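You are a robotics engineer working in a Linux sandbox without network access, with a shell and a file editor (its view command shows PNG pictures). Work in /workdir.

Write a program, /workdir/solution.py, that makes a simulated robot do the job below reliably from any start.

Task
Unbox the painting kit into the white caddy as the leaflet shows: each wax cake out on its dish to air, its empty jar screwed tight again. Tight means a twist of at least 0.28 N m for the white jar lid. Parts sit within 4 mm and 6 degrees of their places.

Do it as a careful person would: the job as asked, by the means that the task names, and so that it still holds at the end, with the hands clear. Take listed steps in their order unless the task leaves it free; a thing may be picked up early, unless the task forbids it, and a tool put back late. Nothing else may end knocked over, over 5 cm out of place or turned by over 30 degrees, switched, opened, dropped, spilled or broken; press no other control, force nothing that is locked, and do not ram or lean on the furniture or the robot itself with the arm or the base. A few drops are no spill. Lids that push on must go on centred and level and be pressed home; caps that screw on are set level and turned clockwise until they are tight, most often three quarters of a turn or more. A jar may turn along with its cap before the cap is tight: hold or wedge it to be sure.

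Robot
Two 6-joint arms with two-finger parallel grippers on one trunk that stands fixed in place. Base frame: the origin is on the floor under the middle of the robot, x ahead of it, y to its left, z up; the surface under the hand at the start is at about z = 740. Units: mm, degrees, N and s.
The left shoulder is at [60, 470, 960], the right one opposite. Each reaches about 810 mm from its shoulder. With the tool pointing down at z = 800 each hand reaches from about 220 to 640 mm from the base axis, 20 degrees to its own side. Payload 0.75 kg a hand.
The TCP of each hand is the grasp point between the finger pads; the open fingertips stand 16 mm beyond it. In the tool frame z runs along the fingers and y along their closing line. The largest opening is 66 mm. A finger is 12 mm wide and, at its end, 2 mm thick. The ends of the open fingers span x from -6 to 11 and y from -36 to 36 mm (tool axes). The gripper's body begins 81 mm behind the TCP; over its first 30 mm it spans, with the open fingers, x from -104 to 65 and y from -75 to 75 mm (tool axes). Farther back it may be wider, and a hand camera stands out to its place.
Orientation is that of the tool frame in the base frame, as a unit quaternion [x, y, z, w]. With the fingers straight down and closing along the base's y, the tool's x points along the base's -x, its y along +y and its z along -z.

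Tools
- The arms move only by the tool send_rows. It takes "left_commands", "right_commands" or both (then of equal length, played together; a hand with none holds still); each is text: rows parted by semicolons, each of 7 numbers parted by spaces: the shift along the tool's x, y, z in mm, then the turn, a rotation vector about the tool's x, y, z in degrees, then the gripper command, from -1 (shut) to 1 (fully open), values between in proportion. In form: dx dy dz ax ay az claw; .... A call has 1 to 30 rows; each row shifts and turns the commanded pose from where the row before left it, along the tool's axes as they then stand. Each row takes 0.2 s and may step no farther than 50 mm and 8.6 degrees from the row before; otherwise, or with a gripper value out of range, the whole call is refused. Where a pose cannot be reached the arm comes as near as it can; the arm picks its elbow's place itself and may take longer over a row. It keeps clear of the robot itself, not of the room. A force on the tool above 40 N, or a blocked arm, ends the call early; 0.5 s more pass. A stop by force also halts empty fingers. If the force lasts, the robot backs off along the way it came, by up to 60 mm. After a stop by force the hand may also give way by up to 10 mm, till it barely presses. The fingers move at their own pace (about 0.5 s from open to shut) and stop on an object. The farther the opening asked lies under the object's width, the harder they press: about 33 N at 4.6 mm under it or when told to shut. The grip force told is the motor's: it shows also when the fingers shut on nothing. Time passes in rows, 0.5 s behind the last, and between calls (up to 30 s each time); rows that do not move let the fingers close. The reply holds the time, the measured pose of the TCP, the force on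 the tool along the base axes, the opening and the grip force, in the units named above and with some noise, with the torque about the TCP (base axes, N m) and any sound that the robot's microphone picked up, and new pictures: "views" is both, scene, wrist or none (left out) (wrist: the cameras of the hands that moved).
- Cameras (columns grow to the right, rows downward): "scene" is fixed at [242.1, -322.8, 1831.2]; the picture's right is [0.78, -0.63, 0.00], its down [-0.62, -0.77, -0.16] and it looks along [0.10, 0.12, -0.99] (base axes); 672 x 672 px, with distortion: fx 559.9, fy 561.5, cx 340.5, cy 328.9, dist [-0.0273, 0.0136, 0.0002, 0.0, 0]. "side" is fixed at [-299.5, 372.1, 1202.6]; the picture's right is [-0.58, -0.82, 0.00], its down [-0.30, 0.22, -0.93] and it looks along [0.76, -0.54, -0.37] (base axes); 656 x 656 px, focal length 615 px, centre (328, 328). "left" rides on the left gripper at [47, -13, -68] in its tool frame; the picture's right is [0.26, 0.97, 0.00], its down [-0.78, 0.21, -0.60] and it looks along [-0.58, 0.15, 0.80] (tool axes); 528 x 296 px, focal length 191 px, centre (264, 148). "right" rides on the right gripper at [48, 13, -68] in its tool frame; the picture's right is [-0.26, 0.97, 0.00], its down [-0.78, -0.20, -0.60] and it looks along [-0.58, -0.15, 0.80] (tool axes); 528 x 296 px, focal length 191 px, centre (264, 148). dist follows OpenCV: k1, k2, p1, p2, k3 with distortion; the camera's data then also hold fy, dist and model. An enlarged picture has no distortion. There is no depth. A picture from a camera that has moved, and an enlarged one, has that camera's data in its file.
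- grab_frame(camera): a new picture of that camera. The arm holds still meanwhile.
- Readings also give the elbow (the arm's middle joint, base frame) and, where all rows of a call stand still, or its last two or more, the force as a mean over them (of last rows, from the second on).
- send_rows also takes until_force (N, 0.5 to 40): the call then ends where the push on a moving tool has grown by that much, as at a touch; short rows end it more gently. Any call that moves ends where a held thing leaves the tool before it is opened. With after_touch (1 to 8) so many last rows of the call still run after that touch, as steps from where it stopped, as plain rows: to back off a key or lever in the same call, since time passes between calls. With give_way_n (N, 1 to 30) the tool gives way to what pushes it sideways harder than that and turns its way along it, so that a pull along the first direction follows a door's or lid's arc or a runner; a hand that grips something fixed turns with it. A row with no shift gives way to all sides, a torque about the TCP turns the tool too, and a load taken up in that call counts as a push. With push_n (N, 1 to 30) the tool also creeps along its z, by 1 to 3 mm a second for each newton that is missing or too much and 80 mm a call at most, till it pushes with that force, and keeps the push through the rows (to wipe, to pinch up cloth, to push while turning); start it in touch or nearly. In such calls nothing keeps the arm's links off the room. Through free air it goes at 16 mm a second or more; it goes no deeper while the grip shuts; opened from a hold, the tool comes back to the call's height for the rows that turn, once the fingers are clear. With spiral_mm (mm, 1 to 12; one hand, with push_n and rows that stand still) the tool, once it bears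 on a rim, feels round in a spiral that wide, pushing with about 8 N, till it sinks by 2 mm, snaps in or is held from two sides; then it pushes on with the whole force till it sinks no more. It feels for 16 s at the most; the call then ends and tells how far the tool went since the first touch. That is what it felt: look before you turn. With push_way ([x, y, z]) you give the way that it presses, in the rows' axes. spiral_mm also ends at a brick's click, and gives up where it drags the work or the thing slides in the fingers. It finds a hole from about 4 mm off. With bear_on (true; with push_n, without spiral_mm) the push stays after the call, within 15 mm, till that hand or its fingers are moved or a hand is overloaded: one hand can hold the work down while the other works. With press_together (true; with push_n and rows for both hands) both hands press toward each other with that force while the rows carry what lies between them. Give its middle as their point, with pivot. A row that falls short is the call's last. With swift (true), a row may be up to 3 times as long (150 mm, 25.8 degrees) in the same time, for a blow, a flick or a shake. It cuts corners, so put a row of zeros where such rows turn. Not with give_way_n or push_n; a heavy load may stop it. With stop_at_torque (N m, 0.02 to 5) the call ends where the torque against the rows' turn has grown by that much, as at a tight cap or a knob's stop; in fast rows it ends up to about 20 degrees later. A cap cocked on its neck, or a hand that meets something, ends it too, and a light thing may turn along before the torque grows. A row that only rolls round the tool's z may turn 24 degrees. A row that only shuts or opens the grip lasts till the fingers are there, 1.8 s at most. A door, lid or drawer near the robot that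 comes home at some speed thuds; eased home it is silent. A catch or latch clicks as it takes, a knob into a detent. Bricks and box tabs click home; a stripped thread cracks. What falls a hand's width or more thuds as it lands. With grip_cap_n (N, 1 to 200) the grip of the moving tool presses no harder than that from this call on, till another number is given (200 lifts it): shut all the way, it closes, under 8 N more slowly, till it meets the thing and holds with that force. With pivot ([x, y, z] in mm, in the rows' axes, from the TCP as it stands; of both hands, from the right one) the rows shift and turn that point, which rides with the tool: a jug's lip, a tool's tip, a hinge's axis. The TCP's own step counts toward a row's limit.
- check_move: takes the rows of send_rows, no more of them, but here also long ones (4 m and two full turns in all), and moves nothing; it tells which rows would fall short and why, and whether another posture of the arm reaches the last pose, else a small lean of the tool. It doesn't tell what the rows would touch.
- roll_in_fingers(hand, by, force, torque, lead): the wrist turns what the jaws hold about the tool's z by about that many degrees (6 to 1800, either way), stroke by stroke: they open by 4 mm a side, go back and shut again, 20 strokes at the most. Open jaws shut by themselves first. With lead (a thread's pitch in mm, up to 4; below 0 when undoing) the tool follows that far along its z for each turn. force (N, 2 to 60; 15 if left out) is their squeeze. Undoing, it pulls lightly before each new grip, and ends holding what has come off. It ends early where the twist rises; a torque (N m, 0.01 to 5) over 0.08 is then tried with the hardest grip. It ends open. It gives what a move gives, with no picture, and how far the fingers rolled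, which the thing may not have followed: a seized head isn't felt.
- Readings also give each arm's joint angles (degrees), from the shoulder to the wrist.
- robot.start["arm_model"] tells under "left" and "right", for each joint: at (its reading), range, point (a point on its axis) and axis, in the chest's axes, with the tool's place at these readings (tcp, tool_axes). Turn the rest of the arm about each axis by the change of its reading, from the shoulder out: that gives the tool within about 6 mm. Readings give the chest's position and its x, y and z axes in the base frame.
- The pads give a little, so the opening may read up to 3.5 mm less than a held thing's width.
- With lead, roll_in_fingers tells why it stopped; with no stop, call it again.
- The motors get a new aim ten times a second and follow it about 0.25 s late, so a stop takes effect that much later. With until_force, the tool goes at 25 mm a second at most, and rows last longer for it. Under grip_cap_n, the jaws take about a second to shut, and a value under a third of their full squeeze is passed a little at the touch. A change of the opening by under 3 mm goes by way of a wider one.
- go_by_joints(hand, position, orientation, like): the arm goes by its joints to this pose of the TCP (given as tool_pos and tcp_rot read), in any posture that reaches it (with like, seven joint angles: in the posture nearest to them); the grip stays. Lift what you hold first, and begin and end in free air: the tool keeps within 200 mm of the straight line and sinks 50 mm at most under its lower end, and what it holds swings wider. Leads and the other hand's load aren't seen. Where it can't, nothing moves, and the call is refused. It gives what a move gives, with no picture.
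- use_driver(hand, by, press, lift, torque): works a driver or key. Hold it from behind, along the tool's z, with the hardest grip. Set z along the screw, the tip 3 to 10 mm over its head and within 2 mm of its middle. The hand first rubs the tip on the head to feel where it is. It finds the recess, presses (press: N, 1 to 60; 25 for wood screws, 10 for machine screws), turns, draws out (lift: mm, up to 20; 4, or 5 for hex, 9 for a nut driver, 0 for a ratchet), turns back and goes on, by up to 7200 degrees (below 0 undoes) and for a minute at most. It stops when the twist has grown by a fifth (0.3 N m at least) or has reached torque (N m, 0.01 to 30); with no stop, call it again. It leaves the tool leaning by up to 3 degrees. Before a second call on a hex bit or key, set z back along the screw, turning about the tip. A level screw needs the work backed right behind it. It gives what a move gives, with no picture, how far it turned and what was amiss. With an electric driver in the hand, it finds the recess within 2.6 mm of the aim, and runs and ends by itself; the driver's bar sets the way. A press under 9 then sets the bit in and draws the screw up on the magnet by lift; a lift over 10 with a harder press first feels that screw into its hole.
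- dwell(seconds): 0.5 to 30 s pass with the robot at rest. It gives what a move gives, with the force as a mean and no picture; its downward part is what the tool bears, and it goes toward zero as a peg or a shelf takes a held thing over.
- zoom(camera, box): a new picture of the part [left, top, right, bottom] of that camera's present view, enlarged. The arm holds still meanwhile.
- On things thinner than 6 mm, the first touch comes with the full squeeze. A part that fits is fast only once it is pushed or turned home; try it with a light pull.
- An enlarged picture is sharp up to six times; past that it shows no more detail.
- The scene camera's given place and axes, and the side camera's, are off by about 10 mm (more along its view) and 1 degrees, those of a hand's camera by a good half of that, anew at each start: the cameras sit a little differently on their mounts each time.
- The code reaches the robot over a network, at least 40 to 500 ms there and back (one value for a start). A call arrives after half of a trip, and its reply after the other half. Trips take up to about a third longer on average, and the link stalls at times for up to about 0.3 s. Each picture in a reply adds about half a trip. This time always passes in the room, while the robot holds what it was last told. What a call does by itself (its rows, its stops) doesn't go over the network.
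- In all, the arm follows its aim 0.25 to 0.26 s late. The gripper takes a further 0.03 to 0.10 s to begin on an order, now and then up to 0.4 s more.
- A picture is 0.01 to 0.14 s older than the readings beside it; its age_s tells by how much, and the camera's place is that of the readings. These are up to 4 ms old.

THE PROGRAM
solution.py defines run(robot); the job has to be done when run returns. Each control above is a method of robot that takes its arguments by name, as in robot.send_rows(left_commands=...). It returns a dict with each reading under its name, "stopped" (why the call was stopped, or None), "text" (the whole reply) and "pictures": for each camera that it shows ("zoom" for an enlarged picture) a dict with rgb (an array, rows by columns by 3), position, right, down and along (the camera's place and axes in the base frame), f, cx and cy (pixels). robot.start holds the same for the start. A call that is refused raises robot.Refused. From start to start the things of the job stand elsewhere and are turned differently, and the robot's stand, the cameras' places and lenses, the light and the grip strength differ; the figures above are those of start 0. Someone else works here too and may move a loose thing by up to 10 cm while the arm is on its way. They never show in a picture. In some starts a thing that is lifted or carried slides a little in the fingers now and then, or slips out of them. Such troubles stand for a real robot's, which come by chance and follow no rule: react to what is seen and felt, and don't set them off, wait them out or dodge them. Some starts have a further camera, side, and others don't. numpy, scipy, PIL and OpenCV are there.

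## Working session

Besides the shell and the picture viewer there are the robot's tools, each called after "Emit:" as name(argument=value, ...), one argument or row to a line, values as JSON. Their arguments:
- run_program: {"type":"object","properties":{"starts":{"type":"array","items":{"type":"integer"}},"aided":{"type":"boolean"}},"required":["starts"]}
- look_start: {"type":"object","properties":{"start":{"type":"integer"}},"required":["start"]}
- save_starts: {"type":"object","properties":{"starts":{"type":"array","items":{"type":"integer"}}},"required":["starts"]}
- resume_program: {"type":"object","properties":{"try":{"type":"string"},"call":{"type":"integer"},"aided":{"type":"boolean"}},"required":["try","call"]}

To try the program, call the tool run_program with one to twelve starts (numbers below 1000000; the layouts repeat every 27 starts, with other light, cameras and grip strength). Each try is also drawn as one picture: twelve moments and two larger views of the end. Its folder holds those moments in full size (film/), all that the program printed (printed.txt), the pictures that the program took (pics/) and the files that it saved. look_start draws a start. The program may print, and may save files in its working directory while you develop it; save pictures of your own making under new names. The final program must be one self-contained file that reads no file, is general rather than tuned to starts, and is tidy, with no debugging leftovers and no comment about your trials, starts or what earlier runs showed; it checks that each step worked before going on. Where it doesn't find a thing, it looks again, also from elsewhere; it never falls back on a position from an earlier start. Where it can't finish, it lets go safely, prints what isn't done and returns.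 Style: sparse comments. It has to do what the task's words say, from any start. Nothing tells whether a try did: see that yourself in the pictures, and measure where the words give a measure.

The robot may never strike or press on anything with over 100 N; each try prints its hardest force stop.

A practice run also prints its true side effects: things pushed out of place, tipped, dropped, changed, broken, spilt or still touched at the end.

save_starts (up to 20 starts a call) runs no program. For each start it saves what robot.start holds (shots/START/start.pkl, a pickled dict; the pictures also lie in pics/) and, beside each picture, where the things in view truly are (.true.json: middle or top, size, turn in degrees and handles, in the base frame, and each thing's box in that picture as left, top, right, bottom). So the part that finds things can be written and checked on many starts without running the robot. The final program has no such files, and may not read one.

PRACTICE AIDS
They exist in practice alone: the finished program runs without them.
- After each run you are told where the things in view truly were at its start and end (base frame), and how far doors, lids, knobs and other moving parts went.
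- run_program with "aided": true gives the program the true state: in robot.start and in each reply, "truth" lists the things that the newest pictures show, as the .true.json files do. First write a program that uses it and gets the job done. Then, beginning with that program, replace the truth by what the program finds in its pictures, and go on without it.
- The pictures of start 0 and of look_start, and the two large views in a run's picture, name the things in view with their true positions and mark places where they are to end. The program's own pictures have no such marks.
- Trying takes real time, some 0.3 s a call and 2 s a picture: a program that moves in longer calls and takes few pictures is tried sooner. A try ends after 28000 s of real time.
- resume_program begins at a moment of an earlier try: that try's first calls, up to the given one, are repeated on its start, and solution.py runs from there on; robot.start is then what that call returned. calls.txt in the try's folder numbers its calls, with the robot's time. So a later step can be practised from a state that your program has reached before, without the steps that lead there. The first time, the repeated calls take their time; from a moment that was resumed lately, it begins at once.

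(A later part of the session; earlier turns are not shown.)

```bash
cd /workdir && cat src/e_arm.py; cat exp/dbg.py exp/full.py tmp/s.sh
```

```text
# ---------------------------------------------------------------- one arm: where it truly is, and how to move it

BASE, OFFSET, GIVE, STRETCH, PAD, MOUNT, LOCAL = (slice(a, b) for a, b in zip((0, 6, 12, 18, 20, 23, 29), (6, 12, 18, 20, 23, 29, 35)))
LOCAL_SPREAD = vec(0.7, 0.7, 0.7, 0.2, 0.2, 0.3)
MODEL_SPREAD = np.r_[14, 14, 3, 0.3, 0.3, 1.2, 1, 1, 1, 3, 2, 2, 0.01, 0.15, 0.3, 0.6, 0.8, 0.01, 0.7, 0.7, 0.6, 0.6, 0.6,
                     7, 7, 7, 0.6, 0.6, 0.6, LOCAL_SPREAD]
OPEN = 66.0
LEARNING = vec(0.5, 0.5, 0.3, 0.4, 0.3, 0.4)
LEAST_MOVE = vec(0.03, 0.12, 0.1, 0.08, 0.06, 0.15)
REVERSAL = vec(1.5, 3.5, 2.5)
TOUCH = 3.5


class Arm:
    """The readings come from the motors; a Kalman filter fed by the hand's camera turns them into true poses."""

    def __init__(self, rig, name):
        self.rig, self.name, self.side = rig, name, SIDE[name]
        self.x, self.P = np.zeros(len(MODEL_SPREAD)), np.diag(MODEL_SPREAD ** 2)
        self.q, self.opening, self.cap = None, OPEN, None
        self.read(rig.robot.start)
        self.aim, self.way = self.q.copy(), np.zeros(6)
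        self.lead = np.array([[-0.17, -1.8, -0.5, -0.15, -0.3, -0.15], [0.17, -0.4, -0.1, 0.15, 0.0, 0.15]])
        self.mount = self.told.inv() * View(rig.robot.start["pictures"][name]).told
        self.known, self.gain = False, 1.0
        self.load, self.hold, self.held_width, self.origin = None, None, 0.0, None

    def read(self, reply):
        key = self.name + "_"
        if key + "tool_pos" not in reply:
            return
        self.told = Pose(reply[key + "tool_pos"], Rotation.from_quat(reply[key + "tcp_rot"]).as_matrix())
        self.width, self.force = reply[key + "gripper_width"], np.array(reply[key + "ft_force"])
        self.torque = np.array(reply[key + "ft_torque"])
        q = np.delete(np.array(reply[key + "joint angles"], float), 2)
        J = jacobian(self.side, q)
        q = q + np.linalg.solve(J.T @ J + 0.5 * np.eye(6), J.T @ self.told.minus(chain(self.side, q)[0]))
        if self.q is not None:
            keep = np.exp(-norm(J @ (q - self.q) * vec(1, 1, 1, 3, 3, 3)) / 150 - 0.002)
            self.x[LOCAL] *= keep
            self.P[LOCAL] *= keep
            self.P[:, LOCAL] *= keep
            self.P[LOCAL, LOCAL] += np.diag(LOCAL_SPREAD ** 2) * (1 - keep ** 2)
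        self.q = q

    def true_pose(self, q, x=None):
        x = self.x if x is None else x
        tool = chain(self.side, q + x[OFFSET] + x[GIVE] * gravity_torques(self.side, q), x[STRETCH])[0] * Pose(x[PAD])
        pivot = Pose(shoulder(self.side))
        return (self.rig.from_base * pivot.nudged(x[BASE]) * pivot.inv() * tool).nudged(x[LOCAL])

    def camera_pose(self, x=None):
        x = self.x if x is None else x
        return self.true_pose(self.q, x) * self.mount.nudged(x[MOUNT])

    @property
    def pose(self):
        return self.true_pose(self.q)

    def joints_for(self, pose, near=None, exact=True):
        """Joint readings at which the tool truly has this pose, or None."""
        pivot = Pose(shoulder(self.side))
        to_arm = (self.rig.from_base * pivot.nudged(self.x[BASE]) * pivot.inv()).inv()
        q = inverse(self.side, to_arm * pose * Pose(-self.x[PAD]), None if near is None else near + self.x[OFFSET])
        if q is None:
            return None
        q = q - self.x[OFFSET]
        for _ in range(2 * exact):
            J = jacobian(self.side, q + self.x[OFFSET])
            miss = pose.minus(self.true_pose(q))
            q = q + np.linalg.solve(J.T @ J + 0.002 * np.eye(6), J.T @ np.r_[to_arm.R @ miss[:3], to_arm.R @ miss[3:]])
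        return q

    # -- seeing

    def picture(self, box=None):
        if box is None:
            pic = self.rig.call("grab_frame", camera=self.name)["pictures"][self.name]
        else:
            pic = self.rig.call("zoom", camera=self.name, box=[int(round(b)) for b in box])["pictures"]["zoom"]
        return self.place_view(View(pic, self.gain))

    def place_view(self, view):
        view.pose, view.tool, view.shade, view.caddy = self.camera_pose(), self.pose, 1.0, self.rig.site.poses["caddy"]
        view.hidden = finger_mask(view, view.tool, self.width)
        return view

    def camera_slopes(self):
        now = self.camera_pose()
        return np.stack([self.camera_pose(self.x + 0.01 * d).minus(now) / 0.01 for d in np.eye(len(self.x))], 1)

    def absorb(self, H, change, cov):
        """Updates the filter, given the change and the remaining covariance of the quantity H x."""
        before = H @ self.P @ H.T
        gain = self.P @ H.T @ np.linalg.inv(before)
        self.x = self.x + gain @ change
        self.P = self.P - gain @ (before - cov) @ gain.T
        return gain

    def fix(self, view):
        """Corrects the hand's pose by the fixed things in a fresh view; tells whether that worked."""
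        H = self.camera_slopes()
        spread = H @ self.P @ H.T
        site, fit = self.rig.site, None
        if self.known:
            doubt = np.sqrt(np.trace(spread[3:, 3:])) / 57 + np.sqrt(np.trace(spread[:3, :3])) / 120
            first = float(np.clip(1.5 * doubt * view.f, 3, 12))
            fit = site.fit_camera(view, spread, (first, 0.6 * first + 0.8, 2.5, 2))
        if fit is None or fit.share < 0.55:
            wide = site.search_camera(view, spread + np.diag(vec(3, 3, 3, 1, 1, 1) ** 2), 3.0 if self.known else 10.0)
            if wide and wide.share > 0.6 and wide.count > 150:
                fit = site.fit_camera(view, spread, (2.5, 2), wide.x)
        good = fit is not None and fit.share >= 0.55 and fit.count >= (25 if self.known else 150)
        if good:
            seen = view.pose.nudged(fit.x)
            gain = self.absorb(H, fit.x, fit.cov)
            self.x = self.x + gain @ seen.minus(self.camera_pose())
            self.known = True
        self.place_view(view)
        return good

    def look(self, box=None):
        view = self.picture(box)
        view.fixed = self.fix(view)
        return view

    def learn_mount(self, views):
        """Finds the camera's place on the hand from the fingertips; views are (view, opening)."""
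        mount = self.mount
        grid = np.arange(-19.5, 19.6, 1.5)
        shifts = np.stack(np.meshgrid(grid, grid, grid), -1).reshape(-1, 3)
        score = np.zeros(len(shifts))
        for view, width in views:
            view.hidden[:] = 0
            e = finger_edges(width, np.zeros(3), 12)[::3]
            light = cv2.GaussianBlur(np.clip(view.img.mean(2), 45, 110), (0, 0), 2)
            n, uv = image_normals(view, e, mount)[2], view.project(e.p[None] - shifts[:, None], mount)
            score += (view.sample(uv + 5 * n, light) - view.sample(uv - 5 * n, light)).sum(1)
        x = np.r_[shifts[score.argmax()], 0, 0, 0]
        spread = self.P[MOUNT, MOUNT]
        for length, reaches in ((12, (12, 8, 6, 4)), (26, (6, 4, 3, 2, 2))):
            edges = [finger_edges(width, mount.p + x[:3], length) for _, width in views]
            fit = fit_edges(lambda x: [(v, e, mount.nudged(x), True) for (v, _), e in zip(views, edges)], x, spread, reaches,
                            self.x[MOUNT], noise=2.0)
            x = fit.x
        if fit.share > 0.55:
            self.absorb(np.eye(len(self.x))[MOUNT], x - self.x[MOUNT], fit.cov)
        return fit.share > 0.55

    # -- moving

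    def rows(self, aims):
        """Rows that take the commanded pose through these joint angles."""
        rows, before = [], chain(self.side, self.aim)[0]
        for aim in aims:
            after = chain(self.side, aim)[0]
            step = before.inv() * after
            rows.append(" ".join("%.4f" % v for v in (*step.p, *rotvec(step.R), self.opening / 33 - 1)))
            before, self.aim = after, aim
        return {self.name + "_commands": ";".join(rows)}

    def leads(self, q):
        """How far a command must run ahead of each joint to turn it backward or forward."""
        return self.lead * vec(1, max(gravity_torques(self.side, q)[1], 2.0) / 7.5, 1, 1, 1, 1)

    def aims_along(self, path):
        """Commands for a path of joint angles, and the way that each joint turns last."""
        aims, before, lead, way = [], self.q, self.aim - self.q, np.zeros(6)
        for q in path:
            moves = np.abs(q - before) > 0.9 * LEAST_MOVE
            way = np.where(moves, np.sign(q - before), way)
            low, high = self.leads(q)
            lead = np.where(way > 0, high, np.where(way < 0, low, np.clip(lead, 0.8 * low + 0.2 * high, 0.2 * low + 0.8 * high)))
            aim, last = np.clip(q + lead, Q_LOW + 0.5, Q_HIGH - 0.5), aims[-1] if aims else self.aim
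            step = chain(self.side, aim)[0].minus(chain(self.side, last)[0])
            count = int(max(norm(step[:3]) / 46, norm(step[3:]) / 8.0)) + 1
            aims += [last + (aim - last) * (k + 1) / count for k in range(count)]
            before = np.where(moves, q, before)
        return aims, way

    def learn_leads(self, goal, way):
        for j in np.flatnonzero(way):
            self.lead[int(way[j] > 0), j] += LEARNING[j] * np.clip(goal[j] - self.q[j], -0.8, 0.8)
        self.lead = np.clip(self.lead, -3.5, 1.5)
        middle = self.lead.mean(0)
        self.lead = np.array([np.minimum(self.lead[0], middle), np.maximum(self.lead[1], middle)])

    def jump(self, q):
        """Goes to joint angles in one call, if the robot finds a way; unlike rows, this sets the wrist's branch."""
        aim, self.way = np.clip(q + self.leads(q).mean(0), Q_LOW + 0.5, Q_HIGH - 0.5), np.zeros(6)
        pose = chain(self.side, aim)[0]
        try:
            reply = self.rig.call("go_by_joints", hand=self.name, position=pose.p.tolist(), like=np.insert(aim, 2, 0).tolist(),
                                  orientation=Rotation.from_matrix(pose.R).as_quat().tolist())
        except self.rig.robot.Refused:
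            return False
        self.aim = self.q.copy() if reply["stopped"] else aim
        return not reply["stopped"]

    def anchor(self):
        """Sets the commanded pose to where the arm stands, after the robot has changed it by itself."""
        if not self.jump(self.q):
            self.aim = self.q.copy()

    def follow(self, path, free=True, **options):
        return self.rig.follow({self: path}, free, **options)

    def line(self, target, step=12.0, turn=4.0, start=None):
        """Joint angles along a straight line to a true pose."""
        q = self.q if start is None else start
        start = self.true_pose(q)
        gap = target.minus(start)
        path = []
        for share in eased(max(norm(gap[:3]) / step, norm(gap[3:]) / turn)):
            q = self.joints_for(start.toward(target, share), q)
            if q is None or (q < Q_LOW).any() or (q > Q_HIGH).any():
                raise Trouble("the %s arm cannot reach that far" % self.name)
            path.append(q)
        return path

    def move(self, target, step=12.0, **options):
        return self.follow(self.line(target, step), **options)

    def slopes(self, point):
        now = self.pose * Pose(point)
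        return np.stack([(self.true_pose(self.q + 0.01 * d) * Pose(point)).minus(now) / 0.01 for d in np.eye(6)], 1)

    def creep(self, point, step, spread):
        """One short row that nudges a point of the tool; the big joints are reversed only where that is worth their play."""
        weights = 1 / np.repeat(spread, (2, 1, 3))
        A, b = np.vstack([self.slopes(point) * weights[:, None], 0.3 * np.eye(6)]), np.r_[step * weights, np.zeros(6)]
        options = []
        for way in itertools.product((1, -1, 0), repeat=3):
            way = np.array(way)
            if (way != 0)[self.way[:3] != 0].all():
                fit = lsq_linear(A, b, (np.r_[np.where(way < 0, -9, -1e-6), -9, -9, -9], np.r_[np.where(way > 0, 9, 1e-6), 9, 9, 9]), "bvls")
                options.append((2 * fit.cost + REVERSAL @ (np.abs(way - self.way[:3]) / 2), len(options), fit.x, way))
        dq, way = min(options)[2:]
        way = np.r_[way, np.where(np.abs(dq[3:]) > 0.2, np.sign(dq[3:]), self.way[3:])]
        low, high = self.leads(self.q)
        taut = self.q + (low + high) / 2 + 0.375 * way * (high - low)
        aim, self.way = np.where((way != self.way) & (way * (taut - self.aim) > 0), taut, self.aim) + dq, way
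        return self.rig.send(self.rows([aim]), [self])

    def miss(self, target, point):
        return (target * Pose(point)).minus(self.pose * Pose(point))

    def settle(self, target, within=(0.6, 2.5, 1.0), point=(0, 0, 0), tries=6):
        """Trims the pose till a point of the tool is within tolerances sideways, in height and in angle."""
        for attempt in range(tries + 1):
            miss = self.miss(target, point)
            error = max(norm(miss[:2]) / within[0], abs(miss[2]) / within[1], norm(miss[3:]) / within[2])
            if error < 1 or attempt == tries:
                return error
            if norm(miss[:3]) > 6:
                self.move(target, 5)
            else:
                self.creep(point, 0.9 * miss, 0.6 * np.array(within))

    def ease_in(self, target, point, depth, play):
        """Lowers a point of the tool to a target that lies so deep in a hollow; tells whether it got there.

        It goes in short steps and steers all the while, so that a part that bears lightly on the rim slides in.
        """
        before, waits, stalls = NEVER, 0, 0
        for _ in range(45):
            miss, push = self.miss(target, point), self.force[2]
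            left, inside = -miss[2], -miss[2] < depth - 2.5
            held = push > TOUCH and before - left < 0.4
            stalls = stalls + held if before - left < 1 else 0
            if left < 0.9 or (held and left < min(3.0, depth / 2.5)):
                return True
            if stalls > (6 if inside else 3) or (held and push > (11 if inside else 7)):
                return False
            drop = 1.0 if held else min(left, 7.0 if inside else max(2.0, left - depth - 3))
            if depth - 0.5 < left < depth + 3.5 and norm(miss[:2]) > play and waits < 4:
                drop, waits = 0.2, waits + 1
            before = left
            if not self.creep(point, np.r_[np.clip(0.8 * miss[:2], -2.5, 2.5), -drop, 0.4 * miss[3:]], (0.4, 0.6 + drop / 8, 0.6)):
                return False
        return False

    def feel_in(self, way):
        """Lets the robot feel round for a hollow that lies this way."""
        tool_way = (self.pose.R.T @ way).round(4).tolist()
        self.rig.call("send_rows", **self.rows([self.aim]), push_n=3, spiral_mm=4, push_way=tool_way)
        self.anchor()

    def grip(self, opening, force=None):
        options = {} if force in (None, self.cap) else {"grip_cap_n": force}
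        self.opening, self.cap = float(np.clip(opening, 0, OPEN)), force or self.cap
        self.rig.send(self.rows([self.aim]), [self], **options)


def eased(steps):
    """Shares of a way of so many steps that starts and ends gently."""
    count = int(np.ceil(steps))
    if count < 2:
        return [1.0]
    t = (np.arange(count + 2) + 1.0) / (count + 2)
    return 0.35 * t + 0.65 * (3 - 2 * t) * t * t


class Rig:
    """The robot, its two arms, and the way from the base frame to the work frame."""

    def __init__(self, robot):
        self.robot, self.from_base, self.site, self.arms = robot, Pose(), Site(), {}
        self.arms = {name: Arm(self, name) for name in SIDE}

    def call(self, control, **arguments):
        reply = getattr(self.robot, control)(**arguments)
        for arm in self.arms.values():
            arm.read(reply)
        return reply

    def send(self, rows, arms, **options):
        reply = self.call("send_rows", **rows, **options)
        if reply["stopped"] or "out of reach" in reply["text"]:
            for arm in arms:
                arm.anchor()
            return False
        return True

    def follow(self, paths, free=True, **options):
        """Moves arms through their paths of joint angles; tells whether they went all the way."""
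        plans = {arm: arm.aims_along(path) for arm, path in paths.items()}
        count = max(len(aims) for aims, _ in plans.values())
        count += count > 6 and free
        for k in range(0, count, 30):
            rows = {}
            for arm, (aims, _) in plans.items():
                rows.update(arm.rows((aims + aims[-1:] * count)[k:min(k + 30, count)]))
            if not self.send(rows, paths, **options):
                return False
        for arm, (_, way) in plans.items():
            arm.way = np.where(way, way, arm.way)
            if free:
                arm.learn_leads(paths[arm][-1], way)
        return True

import pickle, time, traceback
np.set_printoptions(suppress=True,linewidth=200,precision=2)
LOG=[]; KEEP={}; OUT=open('out.txt','w'); T0=time.time(); G={}
def say(*a): print(*a,file=OUT,flush=True)
_call=Rig.call
def call(self,control,**k):
    r=_call(self,control,**k)
    LOG.append(dict(c=control,k=k,r=dict(r),aim={n:a.aim.copy() for n,a in self.arms.items()},q={n:a.q.copy() for n,a in self.arms.items()},pose={n:(a.pose.p,a.pose.R) for n,a in self.arms.items()}))
    if control=='zoom' and k['camera']=='scene': LOG[-1]['r'].pop('pictures')
    if 'time' in r: self.time=r['time']
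    if r.get('truth'): self.truth=r['truth']
    if control in ('send_rows','go_by_joints','roll_in_fingers') and extra(r): say('   !',len(LOG),control,extra(r))
    return r
Rig.call=call; Rig.time=0; Rig.truth=None
KNOWN=('stops so far','hardest press','time','left_','right_','chest','left joints','right joints','taken')
def extra(r): return [t for t in r['text'].split('\n') if t.strip() and not t.startswith(KNOWN)]
def st(a,tag):
    say(tag,'t',a.rig.time,'p',a.pose.p,'lead',a.aim-a.q,'F',a.force,a.torque,'w',a.width)
def save():
    pickle.dump(LOG,open('log.pkl','wb')); pickle.dump(KEEP,open('keep.pkl','wb')); say('real',time.time()-T0)
def hook(cls,name):
    def deco(f):
        old=getattr(cls,name)
        setattr(cls,name,lambda self,*a,**k: f(old,self,*a,**k))
    return deco
def true_of(rig,thing,pose):
    if not rig.truth or 'C' not in G: return None
    key={'jar':'wax jar','lilac tray':'tray','wax cake':'cake'}.get(thing.noun,thing.noun)
    c=[t for t in rig.truth if key in t['name'] and 'lid' not in t['name'] and (not thing.colour or thing.colour in t['name'])]
    if not c: return None
    t=min(c,key=lambda t:norm(np.array(t['centre'])-G['C']-pose.p))
    return np.array(t['centre'])-G['C']+pose.R[:,2]*1.5*(thing.noun=='jar'),t['tilt'],t['yaw']
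def vs(rig,thing,pose):
    t=true_of(rig,thing,pose); s=f"{pose.p} tilt {angle(pose.R[:,2],Z):.1f}"
    return s if t is None else s+f" err {pose.p-t[0]} true tilt {t[1]} yaw {t[2]}"
def pp(p): return p and (p.p,p.R)
@hook(Arm,'look')
def _(old,self,*a,**k):
    b=self.pose; v=old(self,*a,**k); LOG[-1].update(cam=pp(v.pose),tool=pp(v.tool),width=self.width,fixed=v.fixed,gain=self.gain,arm=self.name)
    if 'job' in G: LOG[-1].update(things=[(pp(t.pose),t.level) for t in G['job'].stock.things],site={n:pp(p) for n,p in self.rig.site.poses.items()},hold=pp(self.hold),load=self.load and G['job'].stock.things.index(self.load))
    say('  look',len(LOG),self.name,'' if v.fixed else 'NOT FIXED',self.pose.minus(b),'F',self.force); return v
@hook(Arm,'settle')
def _(old,self,target,*a,**k):
    n=len(LOG); m=target.minus(self.pose); e=old(self,target,*a,**k); say('  settle',m[:3],'->',target.minus(self.pose),round(e,1),'in',len(LOG)-n,'F',self.force); return e
@hook(Arm,'grip')
def _(old,self,*a,**k):
    r=old(self,*a,**k); say('  grip',len(LOG),a,self.width,'F',self.force); return r
@hook(Inventory,'survey')
def _(old,self):
    m=self.overhead.mosaic
    def mosaic(*a,**k):
        v=m(*a,**k); G['v']=v; return v
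    self.overhead.mosaic=mosaic; old(self); del self.overhead.mosaic; v=G['v']
    n=len([k for k in KEEP if k.startswith('survey')])
    KEEP[f'survey{n}']=dict(img=cv2.imencode('.jpg',np.clip(v.img,0,255).astype(np.uint8),[1,97])[1],hidden=np.packbits(v.hidden>0),f=v.f,c=v.c,pose=pp(v.pose),things=[(pp(t.pose),t.level) for t in self.things],foreign=self.planner.foreign,truth=self.rig.truth,call=len(LOG))
    if 'C' not in G:
        c=self.overhead.base_frame().inv().p; G['C']=np.round((c-[20,-5,0])/50)*50*[1,1,0]+[20,-5,0]
    say('SURVEY',len(LOG),'t',self.rig.time,'C',G['C'],[(n,p.p) for n,p in self.rig.site.poses.items() if p is not FIXTURES[n][0]])
    for t in self.things: say('    ',t.name,t.pose and vs(self.rig,t,t.pose),'placed'*t.placed)
@hook(Inventory,'seek')
def _(old,self,thing,view,reach):
    s=old(self,thing,view,reach); LOG[-1].setdefault('sights',[]).append((self.things.index(thing),pp(s.pose)))
    say('  seek',thing.name,f'q {s.quality:.2f} shown {s.shown:.2f} tint {s.tint:.2f}',vs(self.rig,thing,s.pose),'' if s.level else 'LEANS'); return s
@hook(Handler,'check_hold')
def _(old,self,arm,*a):
    h=arm.hold; v=old(self,arm,*a); s=self.last_hold; LOG[-1].setdefault('sights',[]).append((self.stock.things.index(arm.load),pp(s.pose)))
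    say('  hold',f'q {s.quality:.2f} shown {s.shown:.2f}','d',arm.hold.minus(h),'w',arm.width,vs(self.rig,arm.load,arm.pose*arm.hold)); return v
def ttilt(T): return f"{angle(T.R[:,2],-Z)*np.sign(T.R[2,0]):.0f}"
@hook(Handler,'transfer')
def _(old,self,m):
    say('TRANSFER',len(LOG),'t',self.rig.time,'real',int(time.time()-T0),m.thing.name,m.arm.name,ttilt(m.pick.tool),ttilt(m.drop.tool),m.thing.pose.p,'->',m.goal.p,'final'*m.final,f'{m.pick.cost:.0f}+{m.drop.cost:.0f}','q',m.pick.q.round(),m.drop.q.round())
    old(self,m); say('  =>','placed' if m.thing.placed else 'down',misplacement(m.thing,m.thing.pose,m.goal))
@hook(Arm,'ease_in')
def _(old,self,target,point,*a):
    n=len(LOG); r=old(self,target,point,*a)
    say('  ease',r,a,' '.join('(%.1f %.1f %.1f F%.0f)'%(*(Pose(*e['pose'][self.name])(point)-target(point)),e['r'].get(self.name+'_ft_force',[0,0,0])[2]) for e in LOG[n-1:]))
    return r
@hook(Handler,'report')
def _(old,self,t): say('TROUBLE',len(LOG),type(t).__name__,t)
@hook(Job,'__init__')
def _(old,self,robot): old(self,robot); G['job']=self
def guarded(f):
    def run(robot):
        try: f(robot)
        except BaseException: say('CRASH',traceback.format_exc()[-600:]); print('CRASH')
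        finally: save()
    return run
@hook(Screwing,'strain')
def _(old,self):
    n=len(LOG); r=old(self); k=self.turner.name; h=self.holder.name; z=self.turner.told.R[:,2]
    say('  strain',r,'w',self.turner.width,[(round(e['q'][k][5].item(),1),round(-(np.array(e['r'][k+'_ft_torque'])@z).item(),2),round((np.array(e['r'][h+'_ft_torque'])@z).item(),2)) for e in LOG[n-1:] if k+'_ft_torque' in e['r'] and h+'_ft_torque' in e['r']]); return r
@hook(Screwing,'roll')
def _(old,self,*a,**k):
    r=old(self,*a,**k); say('  roll',len(LOG),np.round(a[:2],1),r,'q5',self.turner.q[5].round(1),'tw',round(self.twist(),2),'w',self.turner.width,'rel',((self.holder.pose*self.holder.hold).inv()*self.turner.pose)(AXIS_POINT),'F',self.turner.force); return r
@hook(Screwing,'gap')
def _(old,self):
    r=old(self); say('  gap',len(LOG),round(r,1),self.turner.force,self.holder.force); return r
@hook(Screwing,'cake_inside')
def _(old,self,view):
    self.view=view; r=old(self,view); uv=self.view.project((self.holder.pose*self.holder.hold)(np.mgrid[-9:10:3,-9:10:3,-8:-7].reshape(3,-1).T))
    say('  inside',r and r.name,[round(float(self.view.tint(t,uv).mean()),2) for t in self.stock.things[:2]],self.view.sample(uv).mean(0),'q',self.holder.q.round(),self.turner.q.round()); return r

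@hook(Screwing,'engage')
def _(old,self,seat):
    n=len(LOG); old(self,seat); k=self.turner.name; h=self.holder.name
    say('  engage',' '.join('(%.1f %.1f %.1f)'%tuple(((Pose(*e['pose'][h])*seat).inv()*Pose(*e['pose'][k]))(AXIS_POINT+Z*12)-AXIS_POINT-Z*12) for e in LOG[n-1:]))
@hook(Arm,'feel_in')
def _(old,self,way):
    t=self.rig.time; b=self.pose; old(self,way); say('  FELT',round(self.rig.time-t),self.pose.minus(b),self.force)
@hook(Handler,'nudge')
def _(old,self,cake):
    say('NUDGE',len(LOG),'t',self.rig.time,'real',int(time.time()-T0),cake.name,cake.pose.p); old(self,cake); say('  nudged',len(LOG),cake.pose and vs(self.rig,cake,cake.pose))
_run=run
@guarded
def run(robot):
    _run(robot)
    job=G['job']; say('END',job.rig.time,len(LOG),[t.name for t in job.stock.things if not t.placed])
#!/bin/bash
# s.sh RUNPREFIX: short digest of each try
for d in /workdir/runs/$1*; do echo "== $(basename $d) $(tail -1 $d/printed.txt | cut -c1-100)"; grep -h "^TROUBLE\|^   !\|CRASH\|Error\|^END\|FELT\|ease False\|=> down\|NOT FIXED" $d/out.txt | grep -v "\[.hardest press" | grep -v "NOT FIXED" | grep -v "\['stops so far: [0-9]*'\]\|went since" | sed 's/; the commanded pose.*//; s/NOT FIXED.*/NOT FIXED/' | cut -c1-${2:-110}; done
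```

```bash
cd /workdir && sed -n 1,175p runs/029_start56/out.txt | cut -c1-260 | grep -v "^  look\|^     " | head -110
```

```text
SURVEY 11 t 6.8 C [420. -55.   0.] []
TRANSFER 11 t 6.8 real 115 pink wax cake left 12 12 [-104.9   330.13  758.  ] -> [-61.  36. 766.] final 0+0 q [ 30.  22. 124.  15.  42.  45.] [  61.   48.   70.   -8.   52. -144.]
  grip 13 (40,) 40.0 F [-4.5  7.7 -0.9]
  grip 15 (66.0,) 65.9 F [ 2.2 -4.   2.1]
  seek pink wax cake q 0.96 shown 1.00 tint 1.00 [-104.51  329.34  758.15] tilt 0.0 err [ 0.49 -0.66  0.15] true tilt 0 yaw -90.0 
  settle [ 0.55  0.52 -0.95] -> [ 0.55  0.52 -0.95 -0.2   0.23  0.5 ] 0.5 in 0 F [0.6 0.2 2. ]
  settle [ 2.37 -0.1   1.17] -> [ 0.1   0.92  1.31  0.38  0.01 -0.2 ] 0.6 in 1 F [-1.4  0.5  1.5]
  seek pink wax cake q 0.94 shown 1.00 tint 1.00 [-104.49  329.73  758.36] tilt 0.0 err [ 0.51 -0.27  0.36] true tilt 0 yaw -90.0 
  settle [0.52 1.49 1.46] -> [-0.82 -0.1   0.48  0.06 -0.33 -0.51] 0.7 in 1 F [-3.   2.4  1.5]
  grip 27 (0, 5) 27.8 F [-2.4  2.7  0.9]
  hold q 0.85 shown 0.60 d [-0.3  -0.03 -0.18 -0.   -0.02 -0.01] w 27.8 [-63.07  35.24 794.11] tilt 0.3 err [-0.07  0.24 -0.89] true tilt 3 yaw 32.0
  hold q 0.80 shown 0.40 d [ 0.03  0.01  0.04 -0.   -0.01  0.  ] w 27.8 [-62.12  35.44 775.35] tilt 0.2 err [-0.12  0.44 -0.65] true tilt 2 yaw 33.0
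  ease True (np.float64(1.0420117282106958), 1.5) (-1.1 -0.7 6.7 F0) (-0.2 0.4 2.9 F1) (0.1 0.0 1.4 F2) (0.9 0.1 -0.7 F2)
  grip 37 (41,) 41.1 F [-2.   2.8  2.2]
  seek pink wax cake q 0.96 shown 1.00 tint 1.00 [-59.78  35.7  766.04] tilt 0.0 err [ 0.22 -0.3   0.04] true tilt 0 yaw 32.0 
  => placed [1.26 0.04 0.04]
SURVEY 47 t 103.3 C [420. -55.   0.] []
  grip 66 (40,) 40.0 F [-3.8 -4.  -0.6]
  grip 68 (66.0,) 65.9 F [-1.2 -0.7 -0.8]
TRANSFER 85 t 221.8 real 306 jar left 12 12 [-129.13   91.    764.48] -> [-110.   337.   768.5]  0+0 q [58. 46. 74.  8. 67. 51.] [ 33.  22. 120.   6.  49.  25.]
  seek jar q 0.97 shown 1.00 tint 1.00 [-128.96   90.76  764.75] tilt 0.1 err [ 0.04 -0.24  0.25] true tilt 0 yaw -109.0 
  settle [-0.37  0.55 -0.37] -> [-0.37  0.55 -0.37  0.08 -0.05  0.16] 0.5 in 0 F [-0.1 -0.6  1.9]
  settle [-0.25 -0.49 -0.18] -> [-0.25 -0.49 -0.18  0.08  0.01  0.28] 0.3 in 0 F [ 1.1 -0.5  1.6]
  seek jar q 0.87 shown 0.96 tint 1.00 [-129.2    90.91  765.06] tilt 0.0 err [-0.2  -0.09  0.56] true tilt 0 yaw -109.0 
  settle [-0.45 -0.32  0.3 ] -> [-0.45 -0.32  0.3   0.08 -0.1   0.36] 0.5 in 0 F [ 1.1 -0.5  1.6]
  grip 93 (0, 30) 41.4 F [ 1.5 -2.1  4.9]
  grip 95 (0, 200) 41.4 F [ 1.4 -1.2 -3.1]
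  hold q 0.67 shown 0.72 d [-0.34  0.    0.44  0.01  0.06  0.  ] w 41.4 [-136.29  122.57 1107.44] tilt 61.6 err [-0.28 -0.75  0.72] true tilt 62 yaw 162.0
  inside None [0.0, 0.0] [96.3  89.92 77.74] q [ 50.  -8. 101.  34.  49. -72.] [ 55.  25. 111. -32. -80.  10.]
  settle [-0.99  6.27  6.17] -> [-0.19  0.57  1.05  0.28 -0.17 -0.21] 0.6 in 1 F [-1.7 -3.2 -0.8]
  settle [-0.05  0.7   2.33] -> [-0.35 -0.5   1.03 -0.08 -0.08 -0.07] 0.8 in 1 F [-2.7 -4.   1.2]
  grip 106 (0, 200) 36.6 F [-0.2 -2.   0.7]
  strain True w 36.6 [(11.9, -0.01, -0.0), (12.4, 0.2, 0.13), (13.2, 0.4, 0.29), (13.6, 0.45, 0.32), (13.8, 0.43, 0.35), (14.2, 0.55, 0.42)]
  grip 112 (56,) 55.9 F [-0.3 -1.5  0.1]
  hold q 0.87 shown 0.72 d [ 0.33 -0.02  0.39 -0.01  0.02 -0.  ] w 41.4 [-109.72  337.91  791.23] tilt 0.0 err [ 0.28 -0.09 -0.27] true tilt 0 yaw -108.0
  hold q 0.80 shown 0.72 d [ 0.07 -0.04 -0.   -0.    0.   -0.  ] w 41.4 [-109.72  336.76  775.37] tilt 0.1 err [ 0.28 -0.24 -0.13] true tilt 0 yaw -108.0
  ease True (-0.3, 2.0) (0.3 -0.2 6.5 F0) (-0.9 -0.8 2.3 F2) (-0.8 -0.1 -0.2 F2)
  grip 123 (55,) 55.5 F [-1.5  1.3  1.9]
  seek jar q 0.91 shown 1.00 tint 1.00 [-110.61  336.52  768.63] tilt 0.0 err [ 0.39 -0.48  0.13] true tilt 0 yaw -108.0 
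  => down [0.77 0.13 0.04]
SURVEY 133 t 317.9 C [420. -55.   0.] []
TRANSFER 133 t 317.9 real 434 jar left 12 12 [-99.32 233.3  768.42] -> [-137.    30.   764.5]  0+0 q [ 43.  30. 105.  11.  52.  52.] [  71.   48.   70.  -16.   59. -104.]
  seek jar q 0.97 shown 1.00 tint 1.00 [-98.95 233.67 768.47] tilt 0.3 err [ 0.05  0.67 -0.03] true tilt 0 yaw 61.0 
  settle [-1.07  1.15 -0.29] -> [-0.15  0.37  1.52  0.16  0.01 -0.01] 0.5 in 1 F [ 0.2 -0.4  1. ]
  settle [-0.47 -0.06  0.67] -> [-0.47 -0.06  0.67  0.05 -0.01  0.18] 0.3 in 0 F [0.6 0.  2.3]
  seek jar q 0.93 shown 0.98 tint 1.00 [-98.94 233.53 768.53] tilt 0.4 err [0.05 0.53 0.03] true tilt 0 yaw 61.0 
  settle [-0.43 -0.53  0.88] -> [-0.43 -0.53  0.88  0.02  0.02  0.11] 0.9 in 0 F [0.6 0.  2.3]
  grip 140 (0, 30) 41.8 F [-0.6  2.   4.2]
  grip 142 (0, 200) 41.8 F [ 1.7 -0.8 -3. ]
  hold q 0.93 shown 0.74 d [-0.26  0.04  0.48  0.03  0.09  0.01] w 41.8 [-138.03  122.59 1107.82] tilt 61.7 err [-0.03 -0.73  1.11] true tilt 62 yaw -38.0
  inside blue wax cake [0.0, 0.99] [67.09 80.22 96.05] q [ 49.  -7. 100.  36.  51. -67.] [ 55.  24. 112. -32. -80.  15.]
  roll 150 [146.7   7.5] True q5 161.8 tw 0.0 w 55.9 rel [ -3.66   3.54 -32.26] F [-2.1 -3.   2. ]
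  settle [-4.73  8.32  6.18] -> [ 0.59 -0.38 -1.78  0.2  -0.01 -0.3 ] 0.9 in 2 F [-1.3 -0.2 -2.4]
  settle [-0.44 -0.03  2.04] -> [-0.45 -0.21  0.26 -0.4  -0.27  0.12] 0.5 in 1 F [-1.4 -3.7  2.3]
  grip 155 (0, 200) 36.6 F [-0.5 -1.5  1.8]
  roll 156 [-20.   2.] True q5 146.1 tw -0.39 w 36.3 rel [-0.03 -0.51  0.9 ] F [-1.8 -3.9  1.3]
  roll 158 [-308.1    7. ] True q5 -162.4 tw -0.02 w 36.3 rel [-0.3   0.28 -1.64] F [-1.6 -1.7  2.6]
  gap 158 1.6 [-1.6 -1.7  2.6] [-0.6 -1.3 -1.8]
  gap 159 2.6 [ 3.6 18.5  3. ] [ -1.  -11.1  -3.9]
  grip 161 (50,) 50.3 F [ 0.5 -0.4  0.3]
  roll 163 [324.4   7.5] True q5 161.6 tw 0.02 w 50.3 rel [ 0.33 -0.68 -3.55] F [-0.9 -2.3  0.7]
  settle [0.84 3.02 1.85] -> [ 1.07  0.51 -0.98 -0.5   0.06 -0.35] 1.2 in 4 F [-2.4 -2.4  1.9]
  grip 168 (0, 200) 36.6 F [ 0.3 -1.7 -1.3]
  roll 169 [-20.   2.] True q5 142.7 tw -0.05 w 36.6 rel [ 1.14 -1.05 -0.47] F [-0.2 -0.7  1.1]
  roll 171 [-304.7    7. ] True q5 -162.6 tw 0.0 w 36.6 rel [ 0.89  0.86 -5.39] F [-2.2 -3.4  0.8]
  gap 171 5.4 [-2.2 -3.4  0.8] [-0.6 -0.3 -0.9]
  gap 172 18.7 [3.6 4.8 0.8] [ 0.3 -1.   0.2]
SURVEY 189 t 470.6 C [420. -55.   0.] []
   ! 206 send_rows ['the right tool went since the first touch: [-5.6, 3.6, 6.0]', 'stopped in row 1 (right hand): it sank and bears again, or is held from two sides; the commanded pose is now the measured one']
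  FELT 12 [-5.4   3.78  6.14 -0.52  0.91 -2.55] [-0.4 -0.2  0.6]
  engage (-2.1 -2.2 -15.9) (-1.2 -0.2 -13.0) (-0.6 0.2 -12.3) (1.3 0.9 -9.3) (0.5 0.2 -7.6) (0.2 0.1 -6.1) (-2.2 0.1 -5.2) (-0.8 1.0 -2.5) (-1.3 0.4 -1.6) (-1.0 0.2 -1.9) (-0.8 0.4 -1.7) (-0.7 0.4 -1.7) (1.0 0.4 4.1)
  roll 209 [326.2   5. ] True q5 162.6 tw 0.02 w 36.3 rel [ 2.63 -0.36 -0.84] F [-1.3 -4.1 -3.1]
  gap 209 0.8 [-1.3 -4.1 -3.1] [0.  0.6 4. ]
  gap 210 6.0 [ 2.1  9.6 -4.3] [ 0.  -2.5  2.3]
   ! 212 send_rows ['heard: thud']
  grip 212 (50,) 50.0 F [-2.2 -2.9  0.2]
  roll 214 [-325.     7.5] True q5 -160.7 tw -0.02 w 50.0 rel [11.81  7.49 -0.12] F [-2.7 -3.9  1.2]
  settle [ -0.39 -13.15 -22.24] -> [ 1.05  0.78 -0.11  0.68  0.11 -0.54] 0.9 in 3 F [0.9 1.3 0.8]
  settle [-0.56  3.16 -8.48] -> [-0.21  0.53  0.06  0.28  0.22  0.  ] 0.5 in 3 F [-0.8 -0.1  1.4]
  grip 222 (0, 200) 0.0 F [-0.1  0.5  0.3]
  grip 223 (56,) 56.2 F [-1.4 -0.9  0.7]
TROUBLE 227 Trouble the second hand missed the jar
  hold q 0.84 shown 0.76 d [0.32 0.01 0.62 0.01 0.05 0.  ] w 41.8 [-96.41 238.28 796.29] tilt 0.3 err [ 14.59 -98.73  27.79] true tilt 0 yaw -108.0
  hold q 0.84 shown 0.76 d [-0.14 -0.04 -0.01 -0.    0.03 -0.  ] w 41.8 [-97.61 232.69 779.02] tilt 0.7 err [  13.4  -104.33   10.52] true tilt 0 yaw -108.0
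  ease True (-0.3, 2.0) (1.6 -0.9 10.0 F0) (0.2 -1.4 3.6 F1) (-1.3 2.1 0.2 F2)
  grip 234 (54.8,) 54.8 F [-1.   0.   2.1]
  seek jar q 0.79 shown 1.00 tint 1.00 [-100.36  235.16  768.53] tilt 180.0 err [  10.64 -101.84    3.03] true tilt 0 yaw -108.0 
SURVEY 244 t 608.2 C [420. -55.   0.] []
TRANSFER 244 t 608.2 real 846 blue wax cake right 12 12 [-135.8    49.35  753.98] -> [-61. -36. 766.] final 0+0 q [  69.   43.   83.  -15.   49. -112.] [  57.   36.   94.  -15.   45. -114.]
```

```bash
cd /workdir && for d in runs/022_start29 runs/025_start29 runs/026_start29; do echo == $d; grep -n "inside blue" -A 45 $d/out.txt | grep "roll\|gap\|engage\|FELT\|strain\|!" | cut -c1-330; done
```

```text
== runs/022_start29
113-  roll 147 [131.    7.5] {} True q5 161.9 tw -0.03 w 55.6 rel [ -1.98  -2.27 -28.6 ] F [-2.4 -2.3  2. ]
117-  roll 151 [-20.   2.] {} True q5 145.1 tw -0.38 w 36.5 rel [ 0.84 -0.03  0.07] F [ 0.  -1.3  0.7]
118-  roll 153 [-307.1    7.     3. ] {} True q5 -163.4 tw -0.09 w 36.5 rel [ 0.68  0.08 -2.46] F [-3.1 -3.6  3.6]
119-  gap 153 2.5 [-3.1 -3.6  3.6] [ 2.2 -1.8 -1.2]
120-  gap 154 2.6 [ 3.8 11.4  0. ] [-1.  -6.2 -2. ]
122-  roll 158 [326.2   7.5] {} True q5 161.9 tw 0.01 w 47.8 rel [ 1.98  1.17 -4.  ] F [-2.4 -4.   1.3]
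125-  roll 162 [-20.   2.] {} True q5 141.0 tw -0.05 w 36.9 rel [ 1.03 -0.18 -0.37] F [ 0.7  1.5 -0.3]
126-  roll 164 [-303.    7.    3.] {} True q5 -163.6 tw -0.03 w 36.9 rel [ 0.8   0.54 -4.27] F [-3.7 -3.5  1.8]
127-  gap 164 4.3 [-3.7 -3.5  1.8] [ 1.1 -0.7 -0.6]
128-  gap 165 18.0 [ 3.2  3.5 -2.7] [ 0.2 -0.8 -0.6]
143-  roll 203 [325.7   5.    3.    4. ] {'stop_at_torque': 0.25} True q5 162.3 tw 0.07 w 36.8 rel [-0.95 -4.87 -6.74] F [-2.8 -4.6 -0.8]
144-  gap 203 6.7 [-2.8 -4.6 -0.8] [1.7 1.6 2. ]
145-  gap 204 17.1 [ 2.8  4.5 -2.5] [ 1.  -0.5 -0.1]
146-  roll 206 [-323.4    7.5] {} True q5 -162.6 tw 0.0 w 36.8 rel [ -9.92  -6.75 -18.22] F [-1.2 -1.4  1.4]
150-  roll 218 [325.7   5.    3.    4. ] {'stop_at_torque': 0.25} True q5 162.3 tw 0.01 w 36.8 rel [-1.27 -5.45 -6.03] F [-3.8 -4.6  1.3]
151-  gap 218 6.0 [-3.8 -4.6  1.3] [ 1.  -0.4  0.6]
152-  gap 219 19.4 [ 2.9  4.3 -4.2] [ 1.7 -0.7 -0.4]
153-  roll 221 [-323.4    7.5] {} True q5 -162.3 tw 0.01 w 36.8 rel [ -7.97  -5.95 -23.16] F [-3.2 -3.4  1.4]
157-  roll 232 [325.5   5.    3.    4. ] {'stop_at_torque': 0.25} True q5 162.6 tw 0.03 w 36.8 rel [ 0.11  2.72 -6.44] F [-5.  -5.9  0.9]
== runs/025_start29
113-  roll 140 [129.8   7.5] True q5 161.8 tw 0.02 w 55.6 rel [  0.84  -1.89 -30.24] F [-1.4 -1.7  2. ]
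117-  roll 147 [-20.   2.] True q5 144.7 tw -0.39 w 36.7 rel [ 0.32 -0.09  0.2 ] F [ 0.9 -0.3  0.4]
118-  roll 149 [-306.7    7. ] True q5 -163.5 tw -0.03 w 36.5 rel [-0.05 -0.46 -1.92] F [-2.  -1.9  2.5]
119-  gap 149 1.9 [-2.  -1.9  2.5] [ 0.4 -1.5  0. ]
120-  gap 150 2.2 [ 3.9 11.1  0.1] [-0.8 -6.8 -2.5]
122-  roll 154 [325.6   7.5] True q5 162.1 tw 0.01 w 50.4 rel [ 0.87  1.49 -3.81] F [-1.2 -1.3  2.7]
125-  roll 158 [-20.   2.] True q5 140.0 tw -0.06 w 36.9 rel [-1.4  -0.63 -0.13] F [1.2 3.8 1.5]
126-  roll 160 [-302.    7.] True q5 -163.5 tw -0.0 w 36.9 rel [-0.57 -0.96 -3.79] F [-2.4 -2.4  1. ]
127-  gap 160 3.8 [-2.4 -2.4  1. ] [ 1.3 -0.9 -0.9]
128-  gap 161 16.8 [ 4.4  3.8 -3.4] [ 0.5 -0.6 -0.2]
141-  engage (-1.2 -1.6 -13.4) (-0.1 -0.2 -11.3) (2.8 0.3 -7.2) (1.1 0.7 -6.8) (0.4 0.8 -6.7) (0.8 0.3 -4.1) (-0.2 -1.2 -2.7) (-0.1 -0.8 -1.7) (-0.3 -0.7 -0.2)
142-  roll 194 [324.7   5. ] True q5 162.4 tw 0.08 w 36.8 rel [-0.83 -1.08  2.7 ] F [-1.3 -2.4  3.5]
143-  gap 194 -2.7 [-1.3 -2.4  3.5] [-0.6  0.5 -0.5]
144-  gap 195 -2.3 [ 4.  10.2  0.2] [-2.2 -5.6 -3.6]
146-  roll 199 [-324.4    7.5] True q5 -162.9 tw -0.01 w 49.8 rel [-0.96 -0.75 -4.98] F [-3.5 -4.   2.8]
149-  strain False w 36.7 [(-161.7, -0.01, -0.02), (-160.5, 0.05, 0.01), (-158.3, 0.06, -0.01), (-156.4, 0.07, -0.01), (-154.5, 0.07, 0.03), (-152.4, 0.06, 0.03), (-150.3, 0.1, 0.03), (-148.5, 0.03, 0.04), (-146.7, 0.11, 0.08)]
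151-   ! 212 send_rows ['stopped in row 5 (right hand): the torque grew by the amount asked; the commanded pose is now the measured one']
152-  roll 212 [308.6   4. ] False q5 -133.8 tw -0.01 w 36.8 rel [ 0.12 -0.97 -0.23] F [-0.7  0.9  0.2]
156-  strain True w 36.5 [(-134.5, 0.01, 0.03), (-133.8, 0.21, 0.16), (-133.2, 0.31, 0.31), (-132.7, 0.36, 0.26), (-131.6, 0.31, 0.29), (-131.2, 0.35, 0.3), (-130.5, 0.33, 0.33), (-130.0, 0.37, 0.35), (-129.0, 0.37, 0.32), (-128.7, 0.38, 0.32), (-127.8, 0.37, 0.3), (-127.1, 0.45, 0.31), (-126.5, 0.46, 0.33), (-126.5, 0.41, 0.34)
== runs/026_start29
113-  roll 144 [146.9   7.5] True q5 162.2 tw 0.0 w 55.6 rel [ -2.61  -3.7  -32.04] F [-1.1 -2.   1.5]
117-  roll 151 [-20.   2.] True q5 145.9 tw -0.38 w 36.9 rel [ 0.94 -0.35 -0.38] F [-1.7 -2.5  0.2]
118-  roll 153 [-307.9    7. ] True q5 -163.8 tw -0.03 w 36.9 rel [-0.16 -0.95 -2.87] F [-1.5  0.6  3.2]
119-  gap 153 2.9 [-1.5  0.6  3.2] [ 0.8 -3.3 -1.5]
120-  gap 154 3.7 [ 3.7 17.5  3.1] [ -0.9 -10.   -5.4]
122-  roll 158 [326.3   7.5] True q5 161.8 tw 0.0 w 49.9 rel [ 0.62  1.6  -4.96] F [-2.4 -2.   0.9]
125-  roll 161 [-20.   2.] True q5 142.0 tw -0.06 w 36.7 rel [ 0.26 -1.17 -0.84] F [-1.7  0.8  2. ]
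126-  roll 163 [-304.    7.] True q5 -163.9 tw -0.01 w 36.7 rel [ 0.21 -1.39 -6.64] F [-2.7 -2.7  2.5]
127-  gap 163 6.6 [-2.7 -2.7  2.5] [ 0.8 -0.6  0. ]
128-  gap 164 20.4 [ 2.5  4.2 -2.3] [ 0.3 -1.1 -0.5]
141-  engage (1.5 -1.3 -15.2) (-0.3 0.2 -13.6) (-1.3 0.3 -11.3) (-0.6 1.4 -9.3) (-0.5 -0.8 -7.5) (-0.7 -0.5 -7.0) (-1.3 0.0 -5.4) (-0.4 0.7 -3.2) (-0.7 -1.4 -1.6) (-0.3 -0.4 -0.5)
142-  roll 198 [325.7   5. ] True q5 161.9 tw 0.04 w 36.7 rel [ 0.49 -1.07  0.01] F [-0.4 -0.5  1.5]
143-  gap 198 -0.0 [-0.4 -0.5  1.5] [-0.1  0.  -0.5]
144-  gap 199 0.1 [ 2.7 17.1  1.8] [ -1.1 -10.1  -3.6]
146-  roll 203 [-324.2    7.5] True q5 -162.9 tw -0.01 w 49.7 rel [-0.25 -0.   -5.93] F [-2.  -2.5  1.1]
149-  strain False w 36.8 [(-162.2, 0.02, 0.01), (-160.6, 0.05, 0.04), (-158.6, 0.06, 0.04), (-156.4, 0.1, 0.04), (-154.4, 0.03, 0.01), (-152.7, 0.08, 0.05), (-150.4, 0.06, 0.08), (-148.3, 0.06, 0.06), (-146.9, 0.08, -0.0)]
151-   ! 218 send_rows ['stopped in row 25 (right hand): the torque grew by the amount asked; the commanded pose is now the measured one']
152-  roll 219 [308.7   4. ] False q5 65.7 tw -0.08 w 36.7 rel [ 2.21 -3.75  2.3 ] F [ 0.5  1.3 -1.2]
156-  strain True w 36.5 [(65.0, 0.02, -0.03), (66.1, 0.15, 0.15), (67.0, 0.29, 0.27), (67.5, 0.36, 0.29), (68.1, 0.35, 0.25), (68.7, 0.35, 0.27), (69.2, 0.38, 0.35), (70.1, 0.36, 0.32), (70.9, 0.41, 0.31), (70.9, 0.36, 0.35), (71.8, 0.4, 0.37), (72.8, 0.44, 0.37)]
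```

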